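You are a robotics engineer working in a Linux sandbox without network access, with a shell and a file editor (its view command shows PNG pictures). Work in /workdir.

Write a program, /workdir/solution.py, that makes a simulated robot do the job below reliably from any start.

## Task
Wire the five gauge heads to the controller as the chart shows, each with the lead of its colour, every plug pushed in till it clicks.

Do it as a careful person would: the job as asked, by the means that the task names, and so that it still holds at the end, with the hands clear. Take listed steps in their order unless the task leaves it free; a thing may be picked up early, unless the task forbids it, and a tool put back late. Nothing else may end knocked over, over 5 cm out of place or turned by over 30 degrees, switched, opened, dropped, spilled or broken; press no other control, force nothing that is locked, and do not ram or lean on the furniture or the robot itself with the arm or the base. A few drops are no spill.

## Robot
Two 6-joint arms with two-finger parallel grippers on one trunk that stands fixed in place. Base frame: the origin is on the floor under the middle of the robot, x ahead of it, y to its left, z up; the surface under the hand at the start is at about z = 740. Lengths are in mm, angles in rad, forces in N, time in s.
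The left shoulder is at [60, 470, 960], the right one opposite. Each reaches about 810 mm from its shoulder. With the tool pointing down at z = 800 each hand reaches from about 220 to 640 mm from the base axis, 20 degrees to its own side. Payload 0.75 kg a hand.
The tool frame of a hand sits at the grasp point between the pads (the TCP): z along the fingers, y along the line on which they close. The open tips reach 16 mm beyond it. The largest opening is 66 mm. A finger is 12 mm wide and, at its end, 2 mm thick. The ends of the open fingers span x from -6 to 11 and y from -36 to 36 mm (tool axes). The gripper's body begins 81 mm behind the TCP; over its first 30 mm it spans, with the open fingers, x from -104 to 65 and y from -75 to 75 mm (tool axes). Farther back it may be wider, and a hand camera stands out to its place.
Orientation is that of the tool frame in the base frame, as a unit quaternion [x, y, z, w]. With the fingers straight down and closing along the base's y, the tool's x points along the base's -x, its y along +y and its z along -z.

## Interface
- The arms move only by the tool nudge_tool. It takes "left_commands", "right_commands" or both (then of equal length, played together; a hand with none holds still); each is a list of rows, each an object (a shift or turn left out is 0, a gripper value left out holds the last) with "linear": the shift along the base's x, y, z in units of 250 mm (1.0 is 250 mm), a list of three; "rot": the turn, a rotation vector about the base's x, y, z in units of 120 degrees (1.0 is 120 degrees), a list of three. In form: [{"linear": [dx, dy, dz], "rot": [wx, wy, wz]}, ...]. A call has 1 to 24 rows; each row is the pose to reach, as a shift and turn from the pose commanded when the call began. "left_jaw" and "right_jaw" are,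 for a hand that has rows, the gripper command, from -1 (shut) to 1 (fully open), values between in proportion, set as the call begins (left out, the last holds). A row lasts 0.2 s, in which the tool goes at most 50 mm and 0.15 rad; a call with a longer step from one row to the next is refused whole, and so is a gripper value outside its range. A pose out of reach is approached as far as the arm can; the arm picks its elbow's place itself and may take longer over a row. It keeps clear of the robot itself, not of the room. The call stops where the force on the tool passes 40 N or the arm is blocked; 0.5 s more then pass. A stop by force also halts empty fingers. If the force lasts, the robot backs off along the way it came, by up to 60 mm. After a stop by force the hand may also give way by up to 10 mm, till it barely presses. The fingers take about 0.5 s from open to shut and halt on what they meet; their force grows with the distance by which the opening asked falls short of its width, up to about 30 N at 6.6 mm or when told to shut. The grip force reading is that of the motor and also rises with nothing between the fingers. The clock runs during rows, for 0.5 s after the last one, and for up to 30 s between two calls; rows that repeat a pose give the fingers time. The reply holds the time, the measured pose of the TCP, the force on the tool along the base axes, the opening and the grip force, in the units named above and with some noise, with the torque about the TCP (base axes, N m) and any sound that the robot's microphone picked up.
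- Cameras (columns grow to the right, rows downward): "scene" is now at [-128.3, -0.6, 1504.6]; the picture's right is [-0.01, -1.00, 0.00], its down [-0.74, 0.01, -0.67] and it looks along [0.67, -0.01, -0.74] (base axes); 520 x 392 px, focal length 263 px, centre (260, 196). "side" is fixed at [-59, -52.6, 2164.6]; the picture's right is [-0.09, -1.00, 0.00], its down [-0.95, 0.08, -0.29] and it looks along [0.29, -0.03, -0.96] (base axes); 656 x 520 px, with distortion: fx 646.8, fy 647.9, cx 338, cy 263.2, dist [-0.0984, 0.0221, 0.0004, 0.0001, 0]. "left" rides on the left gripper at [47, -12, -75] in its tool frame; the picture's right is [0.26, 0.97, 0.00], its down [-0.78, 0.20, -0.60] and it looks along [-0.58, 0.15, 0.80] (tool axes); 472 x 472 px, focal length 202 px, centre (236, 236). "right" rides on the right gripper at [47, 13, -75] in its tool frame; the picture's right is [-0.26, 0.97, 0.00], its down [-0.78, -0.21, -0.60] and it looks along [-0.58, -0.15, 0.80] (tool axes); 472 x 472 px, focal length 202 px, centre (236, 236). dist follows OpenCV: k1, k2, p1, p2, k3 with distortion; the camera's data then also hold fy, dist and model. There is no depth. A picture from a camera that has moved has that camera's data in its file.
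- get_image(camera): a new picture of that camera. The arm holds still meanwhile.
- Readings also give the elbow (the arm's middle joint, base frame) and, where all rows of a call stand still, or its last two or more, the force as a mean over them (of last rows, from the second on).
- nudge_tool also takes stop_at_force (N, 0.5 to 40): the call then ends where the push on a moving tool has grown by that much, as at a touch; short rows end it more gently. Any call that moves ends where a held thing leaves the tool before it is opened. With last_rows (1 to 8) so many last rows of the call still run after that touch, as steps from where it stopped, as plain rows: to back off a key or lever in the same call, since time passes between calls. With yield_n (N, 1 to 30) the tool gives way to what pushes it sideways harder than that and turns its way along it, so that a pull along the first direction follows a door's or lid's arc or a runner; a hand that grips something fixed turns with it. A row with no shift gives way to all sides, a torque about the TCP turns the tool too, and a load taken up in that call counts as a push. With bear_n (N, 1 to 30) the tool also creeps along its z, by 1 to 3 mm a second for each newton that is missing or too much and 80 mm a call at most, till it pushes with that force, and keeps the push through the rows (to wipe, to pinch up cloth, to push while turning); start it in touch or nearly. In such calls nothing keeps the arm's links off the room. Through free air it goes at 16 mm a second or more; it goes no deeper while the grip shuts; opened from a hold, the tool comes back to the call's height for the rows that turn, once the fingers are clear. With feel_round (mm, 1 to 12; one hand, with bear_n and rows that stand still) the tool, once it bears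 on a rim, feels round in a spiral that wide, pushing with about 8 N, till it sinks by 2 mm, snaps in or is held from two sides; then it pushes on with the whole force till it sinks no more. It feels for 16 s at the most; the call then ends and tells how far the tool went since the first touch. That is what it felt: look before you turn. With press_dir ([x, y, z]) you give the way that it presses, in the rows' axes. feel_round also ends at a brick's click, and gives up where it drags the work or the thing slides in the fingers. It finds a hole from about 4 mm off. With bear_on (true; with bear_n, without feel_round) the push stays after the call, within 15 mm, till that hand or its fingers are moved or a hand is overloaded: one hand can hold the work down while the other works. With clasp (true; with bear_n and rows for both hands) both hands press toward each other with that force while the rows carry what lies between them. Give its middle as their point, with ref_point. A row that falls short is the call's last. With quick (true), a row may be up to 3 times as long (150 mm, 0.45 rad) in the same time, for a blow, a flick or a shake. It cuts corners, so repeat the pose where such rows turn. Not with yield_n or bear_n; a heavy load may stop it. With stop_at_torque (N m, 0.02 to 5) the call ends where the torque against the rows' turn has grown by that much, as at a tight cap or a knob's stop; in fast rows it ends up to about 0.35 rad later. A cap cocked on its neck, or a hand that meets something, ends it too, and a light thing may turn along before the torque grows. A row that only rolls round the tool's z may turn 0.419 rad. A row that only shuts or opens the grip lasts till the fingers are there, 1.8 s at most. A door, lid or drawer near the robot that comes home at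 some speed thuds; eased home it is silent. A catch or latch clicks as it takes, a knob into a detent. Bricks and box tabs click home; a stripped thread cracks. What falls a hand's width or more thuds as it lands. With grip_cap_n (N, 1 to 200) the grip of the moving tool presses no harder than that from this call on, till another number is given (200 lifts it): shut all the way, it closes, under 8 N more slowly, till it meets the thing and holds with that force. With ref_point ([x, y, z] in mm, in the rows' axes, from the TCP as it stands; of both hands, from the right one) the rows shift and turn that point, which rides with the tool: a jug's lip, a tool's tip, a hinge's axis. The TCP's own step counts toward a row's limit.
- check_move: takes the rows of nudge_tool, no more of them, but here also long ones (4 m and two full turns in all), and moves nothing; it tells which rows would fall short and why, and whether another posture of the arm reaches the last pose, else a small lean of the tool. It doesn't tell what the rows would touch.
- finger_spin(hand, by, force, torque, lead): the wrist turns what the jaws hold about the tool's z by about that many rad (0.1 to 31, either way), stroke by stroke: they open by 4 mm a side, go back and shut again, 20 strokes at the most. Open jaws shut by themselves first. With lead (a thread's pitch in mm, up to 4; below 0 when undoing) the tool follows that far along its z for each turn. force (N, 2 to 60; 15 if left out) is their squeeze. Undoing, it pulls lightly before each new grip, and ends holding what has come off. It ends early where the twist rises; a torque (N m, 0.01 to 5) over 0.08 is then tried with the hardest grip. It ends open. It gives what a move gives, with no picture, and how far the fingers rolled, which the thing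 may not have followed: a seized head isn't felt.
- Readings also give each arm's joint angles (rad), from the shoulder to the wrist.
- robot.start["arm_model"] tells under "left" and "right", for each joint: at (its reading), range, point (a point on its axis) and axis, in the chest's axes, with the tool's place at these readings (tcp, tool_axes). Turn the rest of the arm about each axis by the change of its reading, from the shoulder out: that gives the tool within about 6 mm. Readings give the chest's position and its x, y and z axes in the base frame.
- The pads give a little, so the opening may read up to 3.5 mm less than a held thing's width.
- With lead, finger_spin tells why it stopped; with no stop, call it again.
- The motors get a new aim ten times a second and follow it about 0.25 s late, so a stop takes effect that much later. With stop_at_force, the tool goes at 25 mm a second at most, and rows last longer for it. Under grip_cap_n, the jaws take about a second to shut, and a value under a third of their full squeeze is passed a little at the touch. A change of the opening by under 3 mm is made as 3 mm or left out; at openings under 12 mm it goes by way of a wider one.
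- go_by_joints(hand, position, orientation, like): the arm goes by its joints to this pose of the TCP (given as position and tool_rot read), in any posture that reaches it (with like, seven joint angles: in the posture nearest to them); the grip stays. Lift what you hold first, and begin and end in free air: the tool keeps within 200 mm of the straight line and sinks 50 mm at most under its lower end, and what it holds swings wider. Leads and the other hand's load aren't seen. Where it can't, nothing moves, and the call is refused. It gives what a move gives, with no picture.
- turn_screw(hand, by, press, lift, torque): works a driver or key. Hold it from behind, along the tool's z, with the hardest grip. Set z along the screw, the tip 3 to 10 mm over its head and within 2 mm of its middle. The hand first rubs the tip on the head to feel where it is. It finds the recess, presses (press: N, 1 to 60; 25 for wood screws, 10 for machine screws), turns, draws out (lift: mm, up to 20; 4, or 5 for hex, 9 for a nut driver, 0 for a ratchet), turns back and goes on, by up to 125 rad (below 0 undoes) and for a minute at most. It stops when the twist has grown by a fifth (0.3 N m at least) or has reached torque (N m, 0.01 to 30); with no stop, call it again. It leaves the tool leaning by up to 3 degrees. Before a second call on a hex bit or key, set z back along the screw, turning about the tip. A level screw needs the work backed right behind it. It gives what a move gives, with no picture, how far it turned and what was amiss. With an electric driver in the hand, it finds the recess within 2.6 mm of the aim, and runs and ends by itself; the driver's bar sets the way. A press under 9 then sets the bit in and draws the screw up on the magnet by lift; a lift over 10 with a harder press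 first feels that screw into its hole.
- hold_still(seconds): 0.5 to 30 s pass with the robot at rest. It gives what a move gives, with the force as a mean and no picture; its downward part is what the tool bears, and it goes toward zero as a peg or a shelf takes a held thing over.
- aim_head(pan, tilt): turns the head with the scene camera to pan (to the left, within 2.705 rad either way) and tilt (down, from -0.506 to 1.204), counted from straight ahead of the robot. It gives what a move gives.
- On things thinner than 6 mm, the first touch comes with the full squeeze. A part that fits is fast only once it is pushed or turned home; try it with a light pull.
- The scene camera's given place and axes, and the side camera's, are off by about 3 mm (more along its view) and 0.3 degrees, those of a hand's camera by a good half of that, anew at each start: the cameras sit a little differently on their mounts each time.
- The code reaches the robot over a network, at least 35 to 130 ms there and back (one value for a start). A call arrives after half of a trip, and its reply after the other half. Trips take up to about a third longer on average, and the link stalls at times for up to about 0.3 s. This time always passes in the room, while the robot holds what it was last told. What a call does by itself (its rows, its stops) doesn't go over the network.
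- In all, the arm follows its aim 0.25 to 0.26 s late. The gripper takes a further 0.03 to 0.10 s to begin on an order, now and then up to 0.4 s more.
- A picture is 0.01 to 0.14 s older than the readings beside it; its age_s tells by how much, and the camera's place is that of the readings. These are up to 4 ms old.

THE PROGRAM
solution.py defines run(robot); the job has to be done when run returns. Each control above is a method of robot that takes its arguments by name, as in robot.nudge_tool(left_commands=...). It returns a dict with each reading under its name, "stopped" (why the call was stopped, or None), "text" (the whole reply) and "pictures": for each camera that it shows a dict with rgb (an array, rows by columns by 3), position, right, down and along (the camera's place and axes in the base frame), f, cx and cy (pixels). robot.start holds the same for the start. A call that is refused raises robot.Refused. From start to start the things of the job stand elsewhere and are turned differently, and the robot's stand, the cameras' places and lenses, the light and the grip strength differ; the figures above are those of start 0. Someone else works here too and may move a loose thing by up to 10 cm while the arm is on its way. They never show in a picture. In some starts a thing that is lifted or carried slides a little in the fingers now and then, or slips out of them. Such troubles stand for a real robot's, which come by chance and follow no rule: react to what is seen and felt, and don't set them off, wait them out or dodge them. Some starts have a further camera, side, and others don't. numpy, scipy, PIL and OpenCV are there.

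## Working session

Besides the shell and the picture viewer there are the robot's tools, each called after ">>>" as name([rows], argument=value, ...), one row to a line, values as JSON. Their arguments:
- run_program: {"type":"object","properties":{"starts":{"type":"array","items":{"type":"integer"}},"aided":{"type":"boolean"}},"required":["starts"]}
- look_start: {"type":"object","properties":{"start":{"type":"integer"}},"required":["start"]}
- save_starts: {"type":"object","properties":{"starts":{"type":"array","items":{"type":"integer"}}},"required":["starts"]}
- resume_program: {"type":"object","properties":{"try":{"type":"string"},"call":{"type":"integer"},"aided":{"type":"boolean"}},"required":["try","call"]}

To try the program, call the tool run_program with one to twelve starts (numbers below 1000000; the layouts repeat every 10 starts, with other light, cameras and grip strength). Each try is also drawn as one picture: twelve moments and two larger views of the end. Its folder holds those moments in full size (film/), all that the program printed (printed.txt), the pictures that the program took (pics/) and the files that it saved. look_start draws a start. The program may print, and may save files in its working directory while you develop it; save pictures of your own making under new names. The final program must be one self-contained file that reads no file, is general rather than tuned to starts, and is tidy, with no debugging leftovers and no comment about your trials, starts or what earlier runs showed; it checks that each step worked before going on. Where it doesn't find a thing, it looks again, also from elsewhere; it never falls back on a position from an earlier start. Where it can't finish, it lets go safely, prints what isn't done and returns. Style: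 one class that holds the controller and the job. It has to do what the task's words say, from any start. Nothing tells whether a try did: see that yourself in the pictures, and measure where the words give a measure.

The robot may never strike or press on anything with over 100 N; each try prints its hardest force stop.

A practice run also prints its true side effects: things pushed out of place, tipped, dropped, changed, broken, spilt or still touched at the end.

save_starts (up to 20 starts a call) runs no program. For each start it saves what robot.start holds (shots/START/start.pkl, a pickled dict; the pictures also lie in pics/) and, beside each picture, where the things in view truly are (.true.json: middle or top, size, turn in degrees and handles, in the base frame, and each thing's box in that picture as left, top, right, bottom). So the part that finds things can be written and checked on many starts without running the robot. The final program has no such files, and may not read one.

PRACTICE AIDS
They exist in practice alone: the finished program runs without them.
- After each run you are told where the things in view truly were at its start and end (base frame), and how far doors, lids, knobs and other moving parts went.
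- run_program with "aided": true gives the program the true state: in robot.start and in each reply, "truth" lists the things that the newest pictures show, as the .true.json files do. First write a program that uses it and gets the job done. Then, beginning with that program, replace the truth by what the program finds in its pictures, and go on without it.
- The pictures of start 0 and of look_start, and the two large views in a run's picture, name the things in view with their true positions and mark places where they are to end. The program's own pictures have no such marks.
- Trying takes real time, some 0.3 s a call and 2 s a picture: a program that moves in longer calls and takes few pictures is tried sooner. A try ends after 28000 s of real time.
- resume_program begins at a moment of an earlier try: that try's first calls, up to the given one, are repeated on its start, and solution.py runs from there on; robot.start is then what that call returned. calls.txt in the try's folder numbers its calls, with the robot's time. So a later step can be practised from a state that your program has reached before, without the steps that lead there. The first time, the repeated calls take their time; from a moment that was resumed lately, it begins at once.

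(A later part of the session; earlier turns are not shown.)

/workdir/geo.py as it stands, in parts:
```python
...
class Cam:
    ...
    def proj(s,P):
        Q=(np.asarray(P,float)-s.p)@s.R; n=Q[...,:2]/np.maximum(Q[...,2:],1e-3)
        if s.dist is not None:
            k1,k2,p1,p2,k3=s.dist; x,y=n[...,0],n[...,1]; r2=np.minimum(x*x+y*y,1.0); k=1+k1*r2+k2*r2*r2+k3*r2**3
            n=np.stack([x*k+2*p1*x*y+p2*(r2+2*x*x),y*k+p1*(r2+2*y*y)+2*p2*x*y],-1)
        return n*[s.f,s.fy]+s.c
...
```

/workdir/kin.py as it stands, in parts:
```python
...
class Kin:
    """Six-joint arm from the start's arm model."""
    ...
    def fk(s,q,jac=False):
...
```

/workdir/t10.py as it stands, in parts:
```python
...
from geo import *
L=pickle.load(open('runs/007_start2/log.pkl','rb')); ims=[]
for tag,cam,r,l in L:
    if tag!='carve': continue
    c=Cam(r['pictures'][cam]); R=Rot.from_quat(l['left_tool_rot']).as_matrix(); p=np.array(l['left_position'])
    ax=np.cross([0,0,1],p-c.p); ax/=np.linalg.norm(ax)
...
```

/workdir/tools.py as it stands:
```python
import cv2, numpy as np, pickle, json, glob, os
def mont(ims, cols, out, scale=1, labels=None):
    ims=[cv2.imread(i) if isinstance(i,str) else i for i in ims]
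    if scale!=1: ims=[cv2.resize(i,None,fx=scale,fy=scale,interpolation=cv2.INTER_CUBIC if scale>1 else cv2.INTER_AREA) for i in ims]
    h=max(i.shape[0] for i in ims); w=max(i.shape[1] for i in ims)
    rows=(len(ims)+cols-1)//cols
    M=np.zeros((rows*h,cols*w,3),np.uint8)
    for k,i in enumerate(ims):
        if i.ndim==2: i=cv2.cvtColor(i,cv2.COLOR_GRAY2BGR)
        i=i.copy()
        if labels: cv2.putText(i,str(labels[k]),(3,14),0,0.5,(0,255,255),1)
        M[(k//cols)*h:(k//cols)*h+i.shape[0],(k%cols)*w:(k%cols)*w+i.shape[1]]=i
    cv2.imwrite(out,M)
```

View /workdir/tmp/a.png

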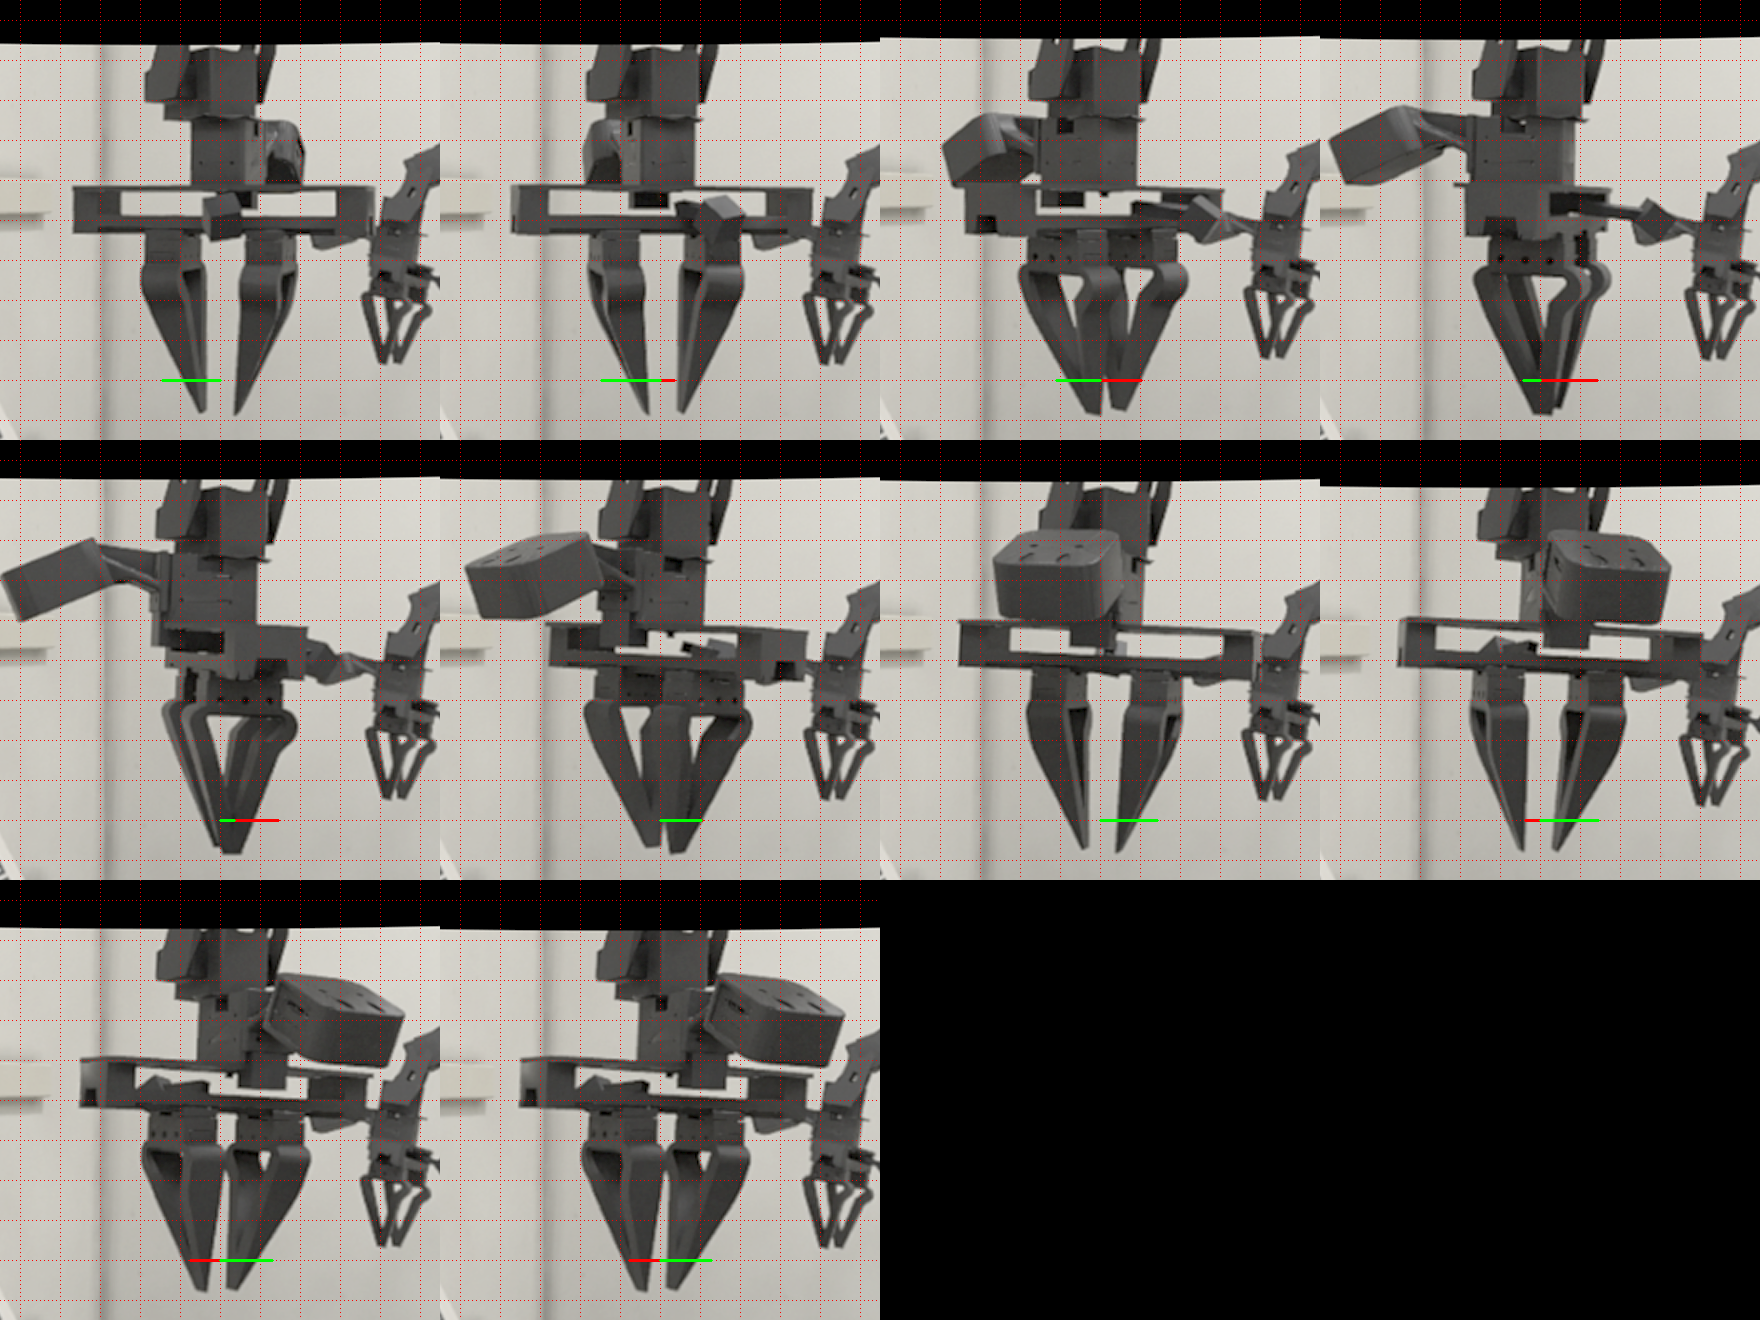

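View /workdir/tmp/b.png

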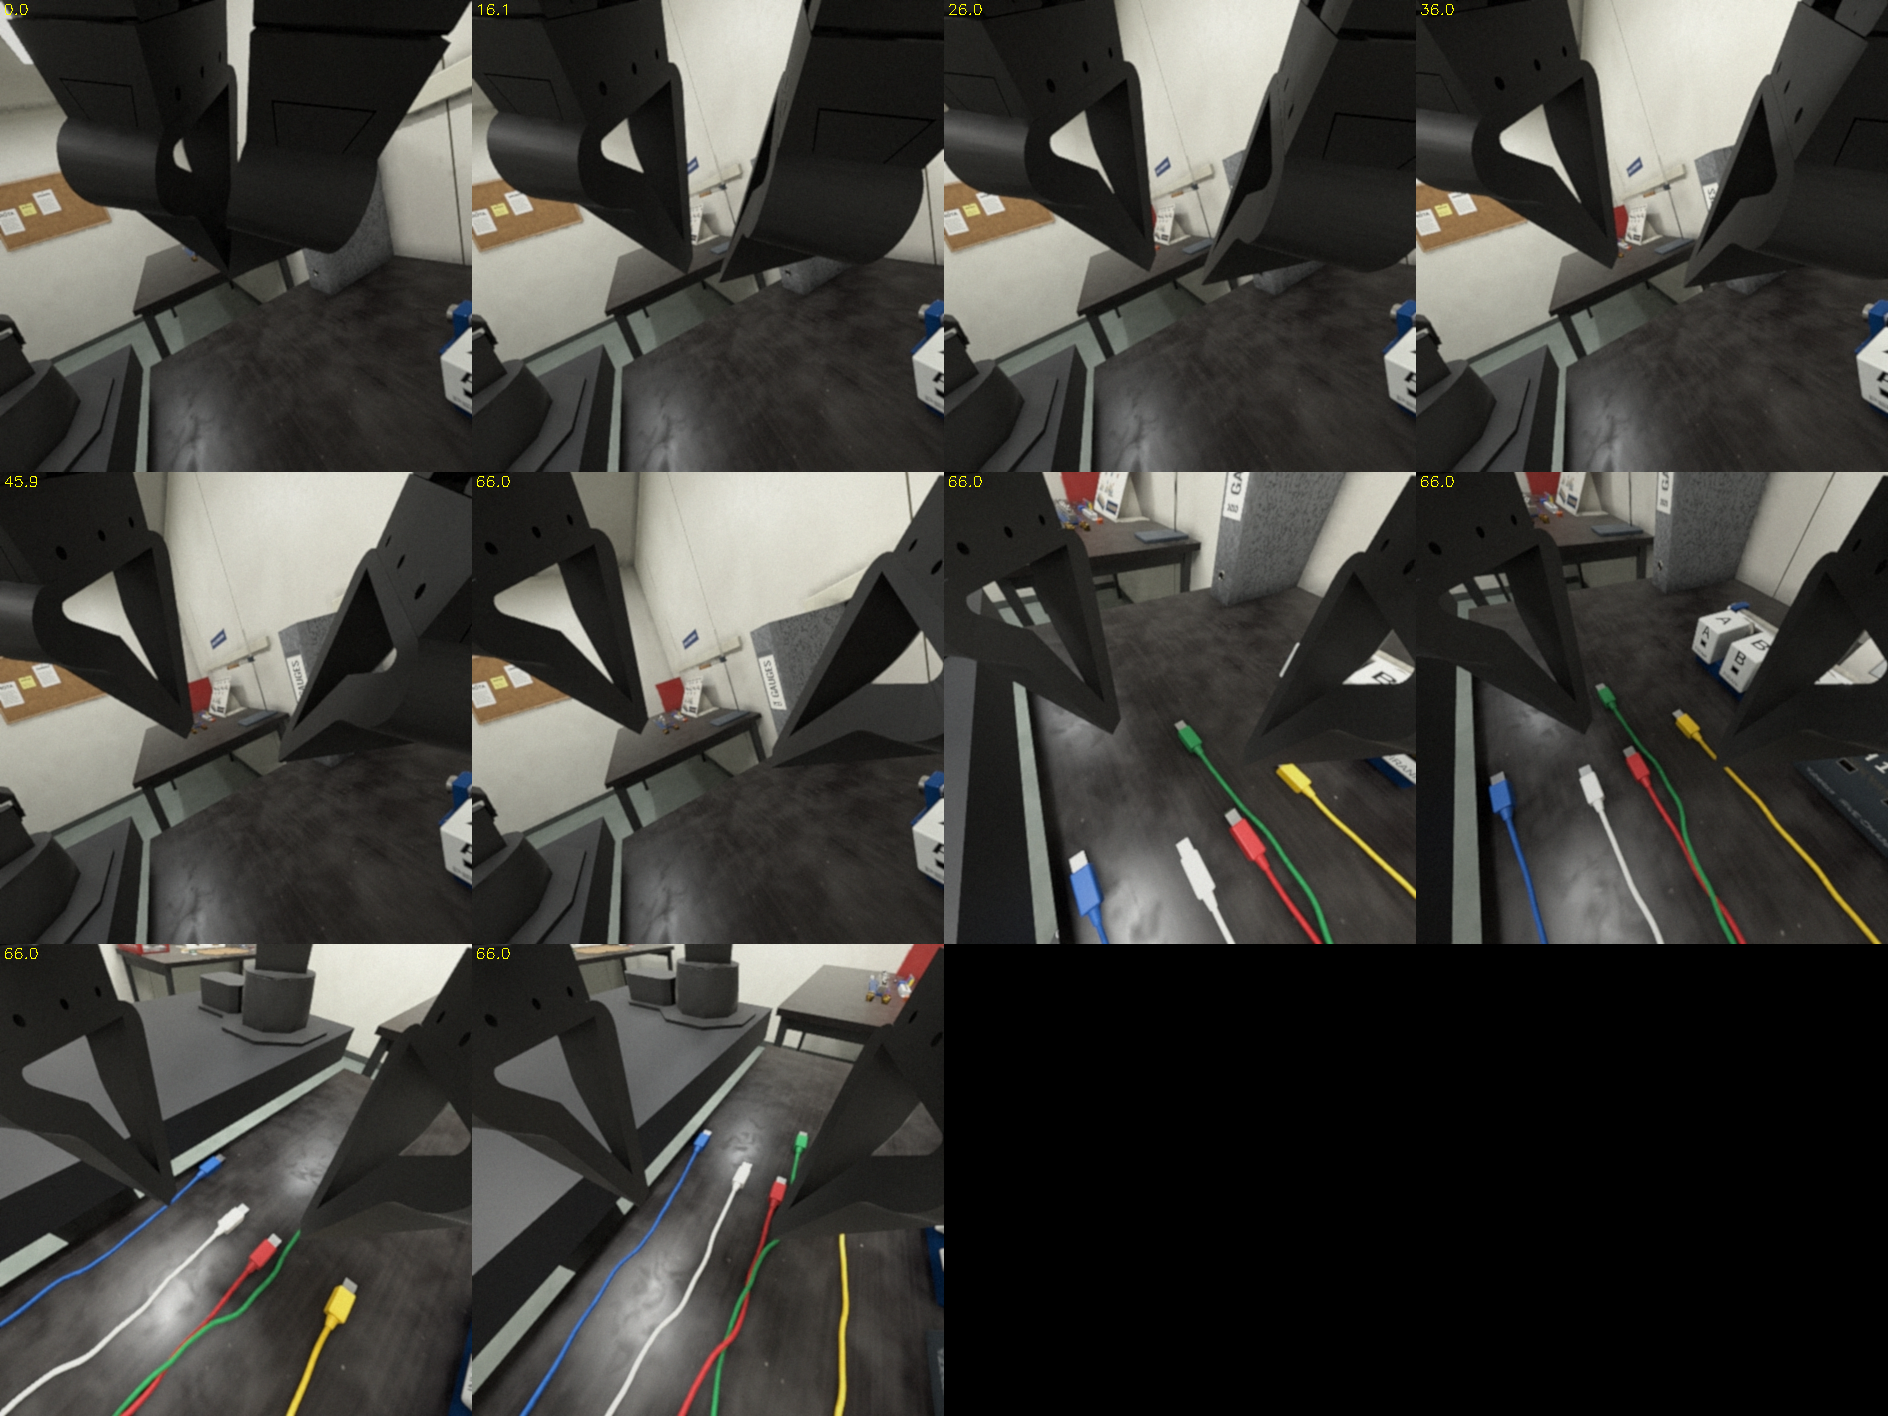

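```bash
cd /workdir
cat > t11.py <<'EOF'
from tools import *
from geo import *
L=pickle.load(open('runs/007_start2/log.pkl','rb')); ims=[]
for z in (740,834):
  for tag,cam,r,l in L[-4:]:
    c=Cam(r['pictures'][cam])
    x,y=np.meshgrid(np.arange(280,60,-.5),np.arange(400,-100,-1.),indexing='ij')
    W=np.stack([x,y,z+0*x],-1)
    im=cv2.remap(c.rgb[...,::-1],c.proj(W).astype(np.float32),None,cv2.INTER_CUBIC); im=(255*(im/255.)**0.6).astype(np.uint8)
    for k in range(0,440,40): im[k,::4]=(0,0,255); cv2.putText(im,str(280-k//2),(0,k+12),0,.4,(0,255,255))
    ims.append(im)
mont(ims,4,'tmp/a.png',0.95)
RY=[-110,-55,-60,-160,-58,-58,-12,-111,-58,45]
for k in range(10):
    T={}
    for c in('scene','side','left','right'):
        for t in json.load(open(f'shots/{k}/pics/000_{c}.true.json'))['things']:
            if 'plug' in t['name']: T[(t['name'].split()[0],tuple(t['centre']))]=t
    print(k,RY[k],' | '.join(f"{n[0][0]} {n[1][0]:.0f},{n[1][1]:.0f},{(t['yaw']+90+180)%360-180:.0f}"+(f" t{t['tilt']}" if t['tilt']!=90 else '') for n,t in sorted(T.items(),key=lambda a:(a[0][0],-a[0][1][1]))))
EOF
python t11.py
```

```text
0 -110 b 224,132,93 | b 254,-420,-87 | g 452,257,95 | g 456,-295,-86 | r 351,44,100 | r 448,-501,-80 | w 287,299,90 | w 288,-254,-90 | y 235,-250,-136 t82 | y 527,-442,-83
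1 -55 b 307,98,75 | b 332,-449,-82 | g 411,262,100 | g 357,-280,-91 | r 350,118,103 | r 434,-427,-81 | w 216,334,100 | w 310,-207,-88 | y 445,131,99 | y 535,-415,-81
2 -60 b 205,178,94 | b 245,-374,-86 | g 352,257,94 | g 370,-293,-85 | r 343,139,91 | r 351,-411,-88 | w 289,141,90 | w 291,-412,-90 | y 429,158,95 | y 475,-393,-85
3 -160 b 245,90,93 | b 276,-462,-87 | g 326,188,97 | g 393,-361,-83 | r 492,0,84 | r 436,-550,-96 | w 405,217,85 | w 290,-317,-94 | y 456,112,86 | y 416,-439,-94
4 -58 b 282,145,79 | b 231,-395,-87 | g 408,305,96 | g 474,-244,-83 | r 345,297,89 | r 331,-256,-91 | w 245,305,89 | w 265,-239,-94 | y 395,144,95 | y 367,-406,-96
5 -58 b 263,187,93 | b 290,-362,-85 | g 414,298,87 | g 396,-253,-92 | r 357,175,92 | r 374,-378,-89 | w 346,270,78 | w 266,-267,-118 t88 | y 467,321,92 | y 490,-231,-88
6 -12 b 222,223,90 | b 253,-328,-86 | g 496,235,93 | g 407,-302,-95 | r 337,389,91 | r 350,-164,-89 | w 264,272,82 | w 214,-266,-80 | y 437,177,96 | y 486,-374,-85
7 -111 b 361,298,80 | b 253,-240,-88 | g 441,261,91 | g 405,-289,-94 | r 308,135,104 t88 | r 359,-416,-86 | w 271,254,82 | w 320,-283,-92 | y 392,139,108 t88 | y 530,-396,-79
8 -58 b 306,194,84 | b 254,-351,-85 | g 354,332,90 | g 356,-222,-91 | r 470,206,89 | r 336,-326,-104 t82 | w 267,218,85 | w 291,-325,-95 | y 420,325,90 | y 426,-224,-96
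9 45 b 207,321,92 | b 225,-232,-88 | g 357,350,91 | g 369,-202,-89 | r 345,437,87 | r 338,-116,-91 | w 230,420,96 | w 288,-130,-84 | y 451,378,94 | y 487,-173,-86
```

View /workdir/tmp/a.png

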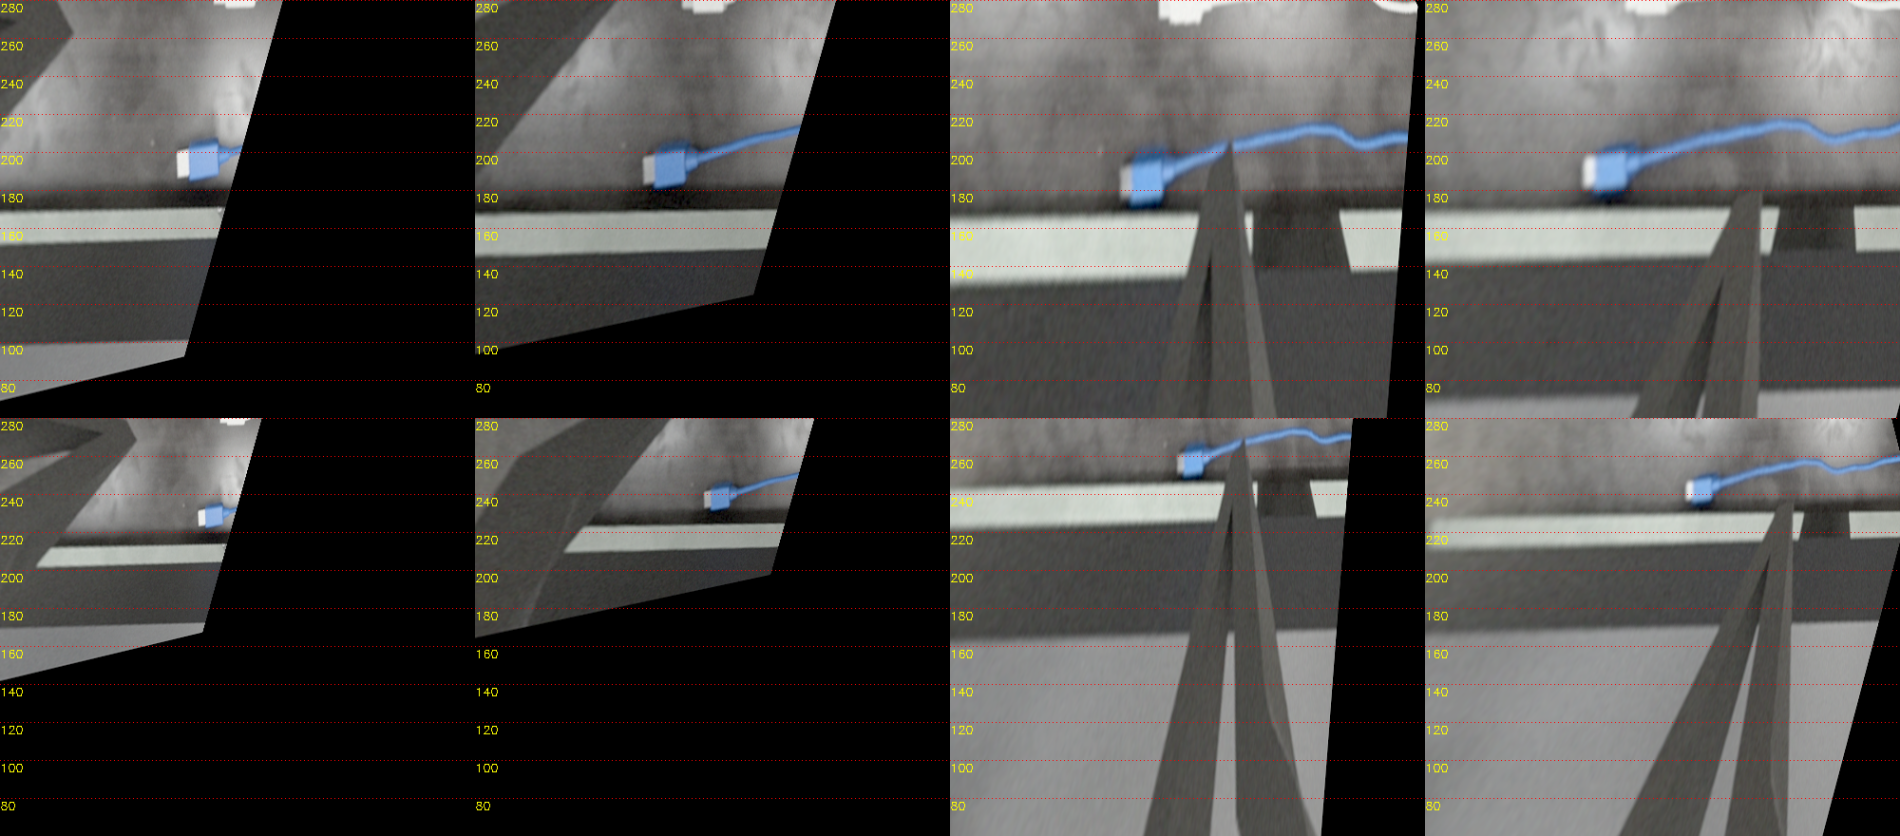

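```bash
cd /workdir
cat > t12.py <<'EOF'
from tools import *
from kin import *
np.set_printoptions(precision=2,suppress=True,linewidth=200)
for s in (1,2):
    st=pickle.load(open(f'shots/{s}/start.pkl','rb')); rec=pickle.load(open(f'runs/005_start{s}/rec.pkl','rb'))
    for h in('left','right'):
        K=Kin(st,h); E=[];C=[]
        for hh,qc,a,b,c in rec:
            if hh!=h: continue
            q=np.array(b[h+'_joint angles'])[K.IDX]; p,R=K.fk(q)
            E.append(np.r_[np.array(b[h+'_position'])-p,1000*Rot.from_matrix(Rot.from_quat(b[h+'_tool_rot']).as_matrix()@R.T).as_rotvec()]); C.append(b['chest position'])
        E=np.array(E); print(s,h,E[:36].mean(0),E[36:].mean(0),E[:36].std(0),np.std(C,0))
        # lags by direction
        for part in (0,1):
            Q=[];L=[]
            for hh,qc,a,b,c in [r for r in rec if r[0]==h][36*part:36*part+36]:
                q=np.array(a[h+'_joint angles'])[K.IDX]; Q.append(q); L.append(qc-q)
            Q=np.array(Q);L=np.array(L)[1:]*1000;d=np.diff(Q,axis=0)*1000
            print('   L+',np.array([np.median(L[d[:,j]>2.5,j]) for j in range(6)]),np.array([np.std(L[d[:,j]>2.5,j]) for j in range(6)]),' L-',np.array([np.median(L[d[:,j]<-2.5,j]) for j in range(6)]),np.array([np.std(L[d[:,j]<-2.5,j]) for j in range(6)]))
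EOF
python t12.py 2>&1 | grep -v Warn
```

```text
  return _methods._mean(a, axis=axis, dtype=dtype,
  ret = ret.dtype.type(ret / rcount)
  ret = _var(a, axis=axis, dtype=dtype, out=out, ddof=ddof,
  arrmean = um.true_divide(arrmean, div, out=arrmean,
  ret = ret.dtype.type(ret / rcount)
1 left [-0.12  0.14 -0.07  0.06 -0.03  0.09] [-0.04  0.19 -0.21 -0.08  0.12  0.42] [0.26 0.3  0.31 1.06 0.89 1.12] [0. 0. 0.]
   L+ [ 5.49 24.46 -8.74  2.21 14.34 -1.79] [3.19 1.05 7.76 7.5  3.55 6.06]  L- [  1.23 -14.07 -24.68   3.04   9.74   3.85] [2.62 1.23 4.57 5.4  3.37 6.49]
   L+ [  3.38  18.22 -26.49   8.17  19.08  -2.02] [1.88 2.7  8.93 2.48 1.85 3.26]  L- [ -1.21    nan -33.41   7.6   14.18  -4.94] [1.55  nan 4.64 3.24 6.1  3.68]
1 right [ 0.21  0.24 -0.06  0.24 -0.22 -0.01] [ 0.18  0.13  0.13  0.5  -0.16  0.25] [0.3  0.3  0.27 1.3  0.96 1.24] [0. 0. 0.]
   L+ [ 2.93 16.28 -9.27  6.75  8.08 -4.79] [1.83 2.06 3.99 5.65 3.17 6.91]  L- [ -2.12 -17.71 -18.32  11.13   3.35  -1.74] [2.51 0.88 3.26 5.42 4.21 6.16]
   L+ [  0.42  10.49 -20.85  11.05  13.57  -5.98] [1.38 1.7  4.86 1.9  4.11 3.69]  L- [ -3.82 -32.9  -26.25   9.31   8.51  -9.11] [1.72 2.   4.76 4.55 4.25 4.14]
2 left [-0.11  0.1   0.03  0.08  0.04  0.1 ] [-0.11  0.05  0.05  0.09 -0.21  0.13] [0.25 0.33 0.31 1.06 0.93 1.22] [0. 0. 0.]
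   L+ [ 4.67 29.33 -9.28 -6.37 15.03 10.02] [2.03 2.   4.64 8.07 4.32 6.57]  L- [  2.19  -7.17 -20.98  -4.01   5.87  15.09] [1.5  1.15 4.93 5.42 3.35 8.35]
   L+ [  2.48  14.28 -24.13   7.76  18.31  -4.54] [1.34 1.84 3.02 3.11 5.41 2.77]  L- [ -0.63    nan -30.3    4.59  15.23  -3.69] [1.65  nan 5.15 3.03 5.93 3.12]
2 right [ 0.02 -0.12 -0.07 -0.   -0.06  0.33] [ 0.1  -0.11 -0.07  0.1   0.05  0.05] [0.26 0.28 0.28 0.99 0.78 1.3 ] [0. 0. 0.]
   L+ [  3.38  22.98 -10.64   5.57   9.63  -7.07] [2.61 1.74 5.03 8.17 3.12 6.46]  L- [ -0.98 -12.4  -23.17   7.58   4.47   0.49] [1.52 4.11 3.96 6.11 3.74 6.06]
   L+ [  1.46  17.12 -25.3   12.66  19.02  -7.34] [2.01 3.03 3.11 3.59 6.18 3.52]  L- [ -2.68 -29.04 -37.46   9.42  13.74  -8.81] [1.11 7.06 7.78 4.31 3.37 3.08]
```

```bash
cd /workdir && cat > t13.py <<'EOF'
from tools import *
from kin import *
np.set_printoptions(precision=0,suppress=True,linewidth=220)
s=2;h='right'
st=pickle.load(open(f'shots/{s}/start.pkl','rb')); rec=pickle.load(open(f'runs/005_start{s}/rec.pkl','rb')); K=Kin(st,h)
R=[r for r in rec if r[0]==h][36:]
f=lambda v:' '.join(f'{x*1000:4.0f}' for x in v)
print(np.array(R[0][2][h+'_joint angles'])*1000)
for i in range(1,36):
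    q=lambda r:np.array(r[h+'_joint angles'])[K.IDX]
    print(i,'dcmd',f(R[i][1]-R[i-1][1]),'| dq',f(q(R[i][2])-q(R[i-1][4] or R[i-1][3])),'| lag',f(R[i][1]-q(R[i][2])),'| then',f(q(R[i][4] or R[i][3])-q(R[i][2])))
EOF
python t13.py
```

```text
[ 969.  803.    0. 1243. -684.  845. 1339.]
1 dcmd   -3   -5  -11   -4    8  -17 | dq   -4    0  -13    0    7  -25 | lag   -3   15  -42   10   23  -10 | then    0    0   -1    0    0   -2
2 dcmd   -2  -17    1   -6  -17    1 | dq   -3    0   -4   -2   -7   -1 | lag   -2   -2  -35    6   14   -6 | then    0    0    0   -3   -2    3
3 dcmd   15    1    9   -1  -17    4 | dq   12    0    0    0  -12    7 | lag    1   -1  -26    8   10  -13 | then    0    0    2   -4   -5    0
4 dcmd   -3  -12    6    2   -4    7 | dq    0    0    5    0   -5    5 | lag   -2  -13  -27   15   16  -11 | then    0    0    0    0    0    0
5 dcmd   -7    5   -8    4   -9   12 | dq   -7    0    0    6  -13    9 | lag   -2   -8  -34   13   20   -8 | then    0    0    0    1    0    2
6 dcmd   21   37  -23    7   87  -62 | dq   16   10  -10    9   77  -59 | lag    3   19  -47   10   30  -12 | then    1    2   -2    0    0    0
7 dcmd   -9    8    4    8   -2    5 | dq   -3    7    0    5    4    1 | lag   -4   19  -42   13   24   -9 | then    0    0    0    0    0    0
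8 dcmd   -6  -11  -14   -4   -4   -5 | dq   -7    0  -10   -1   -2   -3 | lag   -3    8  -45    9   21  -11 | then   -2    0   -2    0   -2    0
9 dcmd  -28  -16   -4    2   -5   -7 | dq  -28    0   -4    1    0  -12 | lag   -1   -8  -43   11   19   -6 | then   -2   -2   -1    0   -5    3
10 dcmd  -18   16   -9   13   12    2 | dq  -13    0  -11   11   14    2 | lag   -5   10  -40   13   22   -9 | then    0    0    0    0    0    2
11 dcmd   -5    1   -9    2    0    4 | dq   -6    0   -5    2    0    0 | lag   -3   11  -44   13   22   -6 | then    0    2    0    0    0    1
12 dcmd   83    9   43   17  -42   47 | dq   79    0   24   17  -32   47 | lag    1   18  -25   13   12   -7 | then    2    2    5    0   -1    4
13 dcmd   -5   -8    8    7   10   -0 | dq    0    0    6    7    1    0 | lag   -6    8  -29   13   22  -11 | then   -2    0    0    0    0    0
14 dcmd    2   -5   -9    4    2   -9 | dq    0    0    0    9    9  -11 | lag   -2    3  -38    8   16   -9 | then    0    0   -2    0    0    0
15 dcmd    5  -14   -1   -5   -4   -9 | dq    0    0   -4   -2    0  -12 | lag    3  -11  -33    5   11   -6 | then    2    0   -3   -2    0   -1
16 dcmd    8    5    9    1  -10   -3 | dq    5    0    3   -2  -14    3 | lag    4   -6  -24   10   15  -11 | then    0    0    2    0    0    0
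17 dcmd  -10    4   10    3   -5   -3 | dq   -2   -2    9   -1   -7    2 | lag   -4   -1  -25   13   17  -16 | then    0    0    2    0    0    0
18 dcmd  -19  -62   -3  -31   13   35 | dq  -21  -33   -2  -21   14   22 | lag   -2  -29  -28    3   16   -2 | then   -2   -2   -2   -2    0    2
19 dcmd    1   -7   -7    6    2   13 | dq    2   -2   -7    0    5   12 | lag   -1  -32  -26   11   13   -3 | then    0   -2    0    4    0   -1
20 dcmd   -8  -14    7    7   -6  -12 | dq   -5  -14    0    3   -1   -4 | lag   -4  -30  -19   12    8  -10 | then    0   -1    0    0   -2    0
21 dcmd   -1  -14   -3  -18   -2  -17 | dq    0  -13   -2   -5    0  -23 | lag   -4  -30  -20   -1    7   -4 | then   -2   -3    0   -2    0    0
22 dcmd   -2   12   -2    6   -5   -7 | dq    0    0    0   -2   -4   -3 | lag   -4  -15  -22    9    6   -9 | then    0    0    0    0    0    0
23 dcmd  -12    8   -1   13  -10   -2 | dq  -12   -2    2    6  -19   -2 | lag   -5   -5  -25   16   15   -9 | then    0    0    2    0   -1    0
24 dcmd   18   86   47  -36    6   -8 | dq    7   65   42  -25    1  -12 | lag    6   16  -22    4   22   -5 | then    0    2    3   -2    0    0
25 dcmd   10   -1   -6   -1  -21  -14 | dq   14    1    0   -5  -15   -7 | lag    3   12  -31   11   16  -12 | then    0    0    0    0    0    0
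26 dcmd    7    3    1   -8    4   14 | dq    7    2    0   -2    0    7 | lag    3   12  -30    4   20   -6 | then    0    0    0    0    0    0
27 dcmd  -10   -0   -4    2   -0   -2 | dq   -2    0   -7    4   10   -5 | lag   -6   12  -27    3   10   -2 | then   -2    0   -1    0    2    0
28 dcmd   -7   -1   -5   -2   -1    5 | dq   -8    2   -4   -2   -5    2 | lag   -3    9  -27    3   12    1 | then    0    0    0    0    0    0
29 dcmd   -5   -3    8   -2   -3    6 | dq   -4    0    4  -10   -4   14 | lag   -4    6  -23   11   13   -7 | then   -2    0    5    0   -5    1
30 dcmd   10  -31  -34   -4   60   67 | dq    6   -2  -23    0   54   60 | lag    2  -23  -40    6   24   -1 | then    1   -2   -7    0    7    1
31 dcmd    4  -13    2   -8   -2    1 | dq    6   -7   -2  -11    2    7 | lag   -1  -26  -29   10   13   -8 | then    0    0    0    0    0    0
32 dcmd  -10   10   -1    6    5   10 | dq   -9   -1    0    9    1    6 | lag   -2  -15  -30    7   17   -4 | then    0    0   -1    0    2    0
33 dcmd    9  -12    0  -17   -4    5 | dq    7    0   -4  -14    0    7 | lag    0  -27  -25    3   11   -5 | then    0   -2    0   -2   -2    0
34 dcmd    7   10   -3    2    1   10 | dq    9   -2    0   -5    0   15 | lag   -2  -13  -28   13   13  -10 | then    0    0    0    0    0    0
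35 dcmd   12   -3   30   -0   -3    5 | dq   10    0   23    2   -3    7 | lag    1  -16  -21   10   13  -13 | then    0    0    0    0    0    0
```

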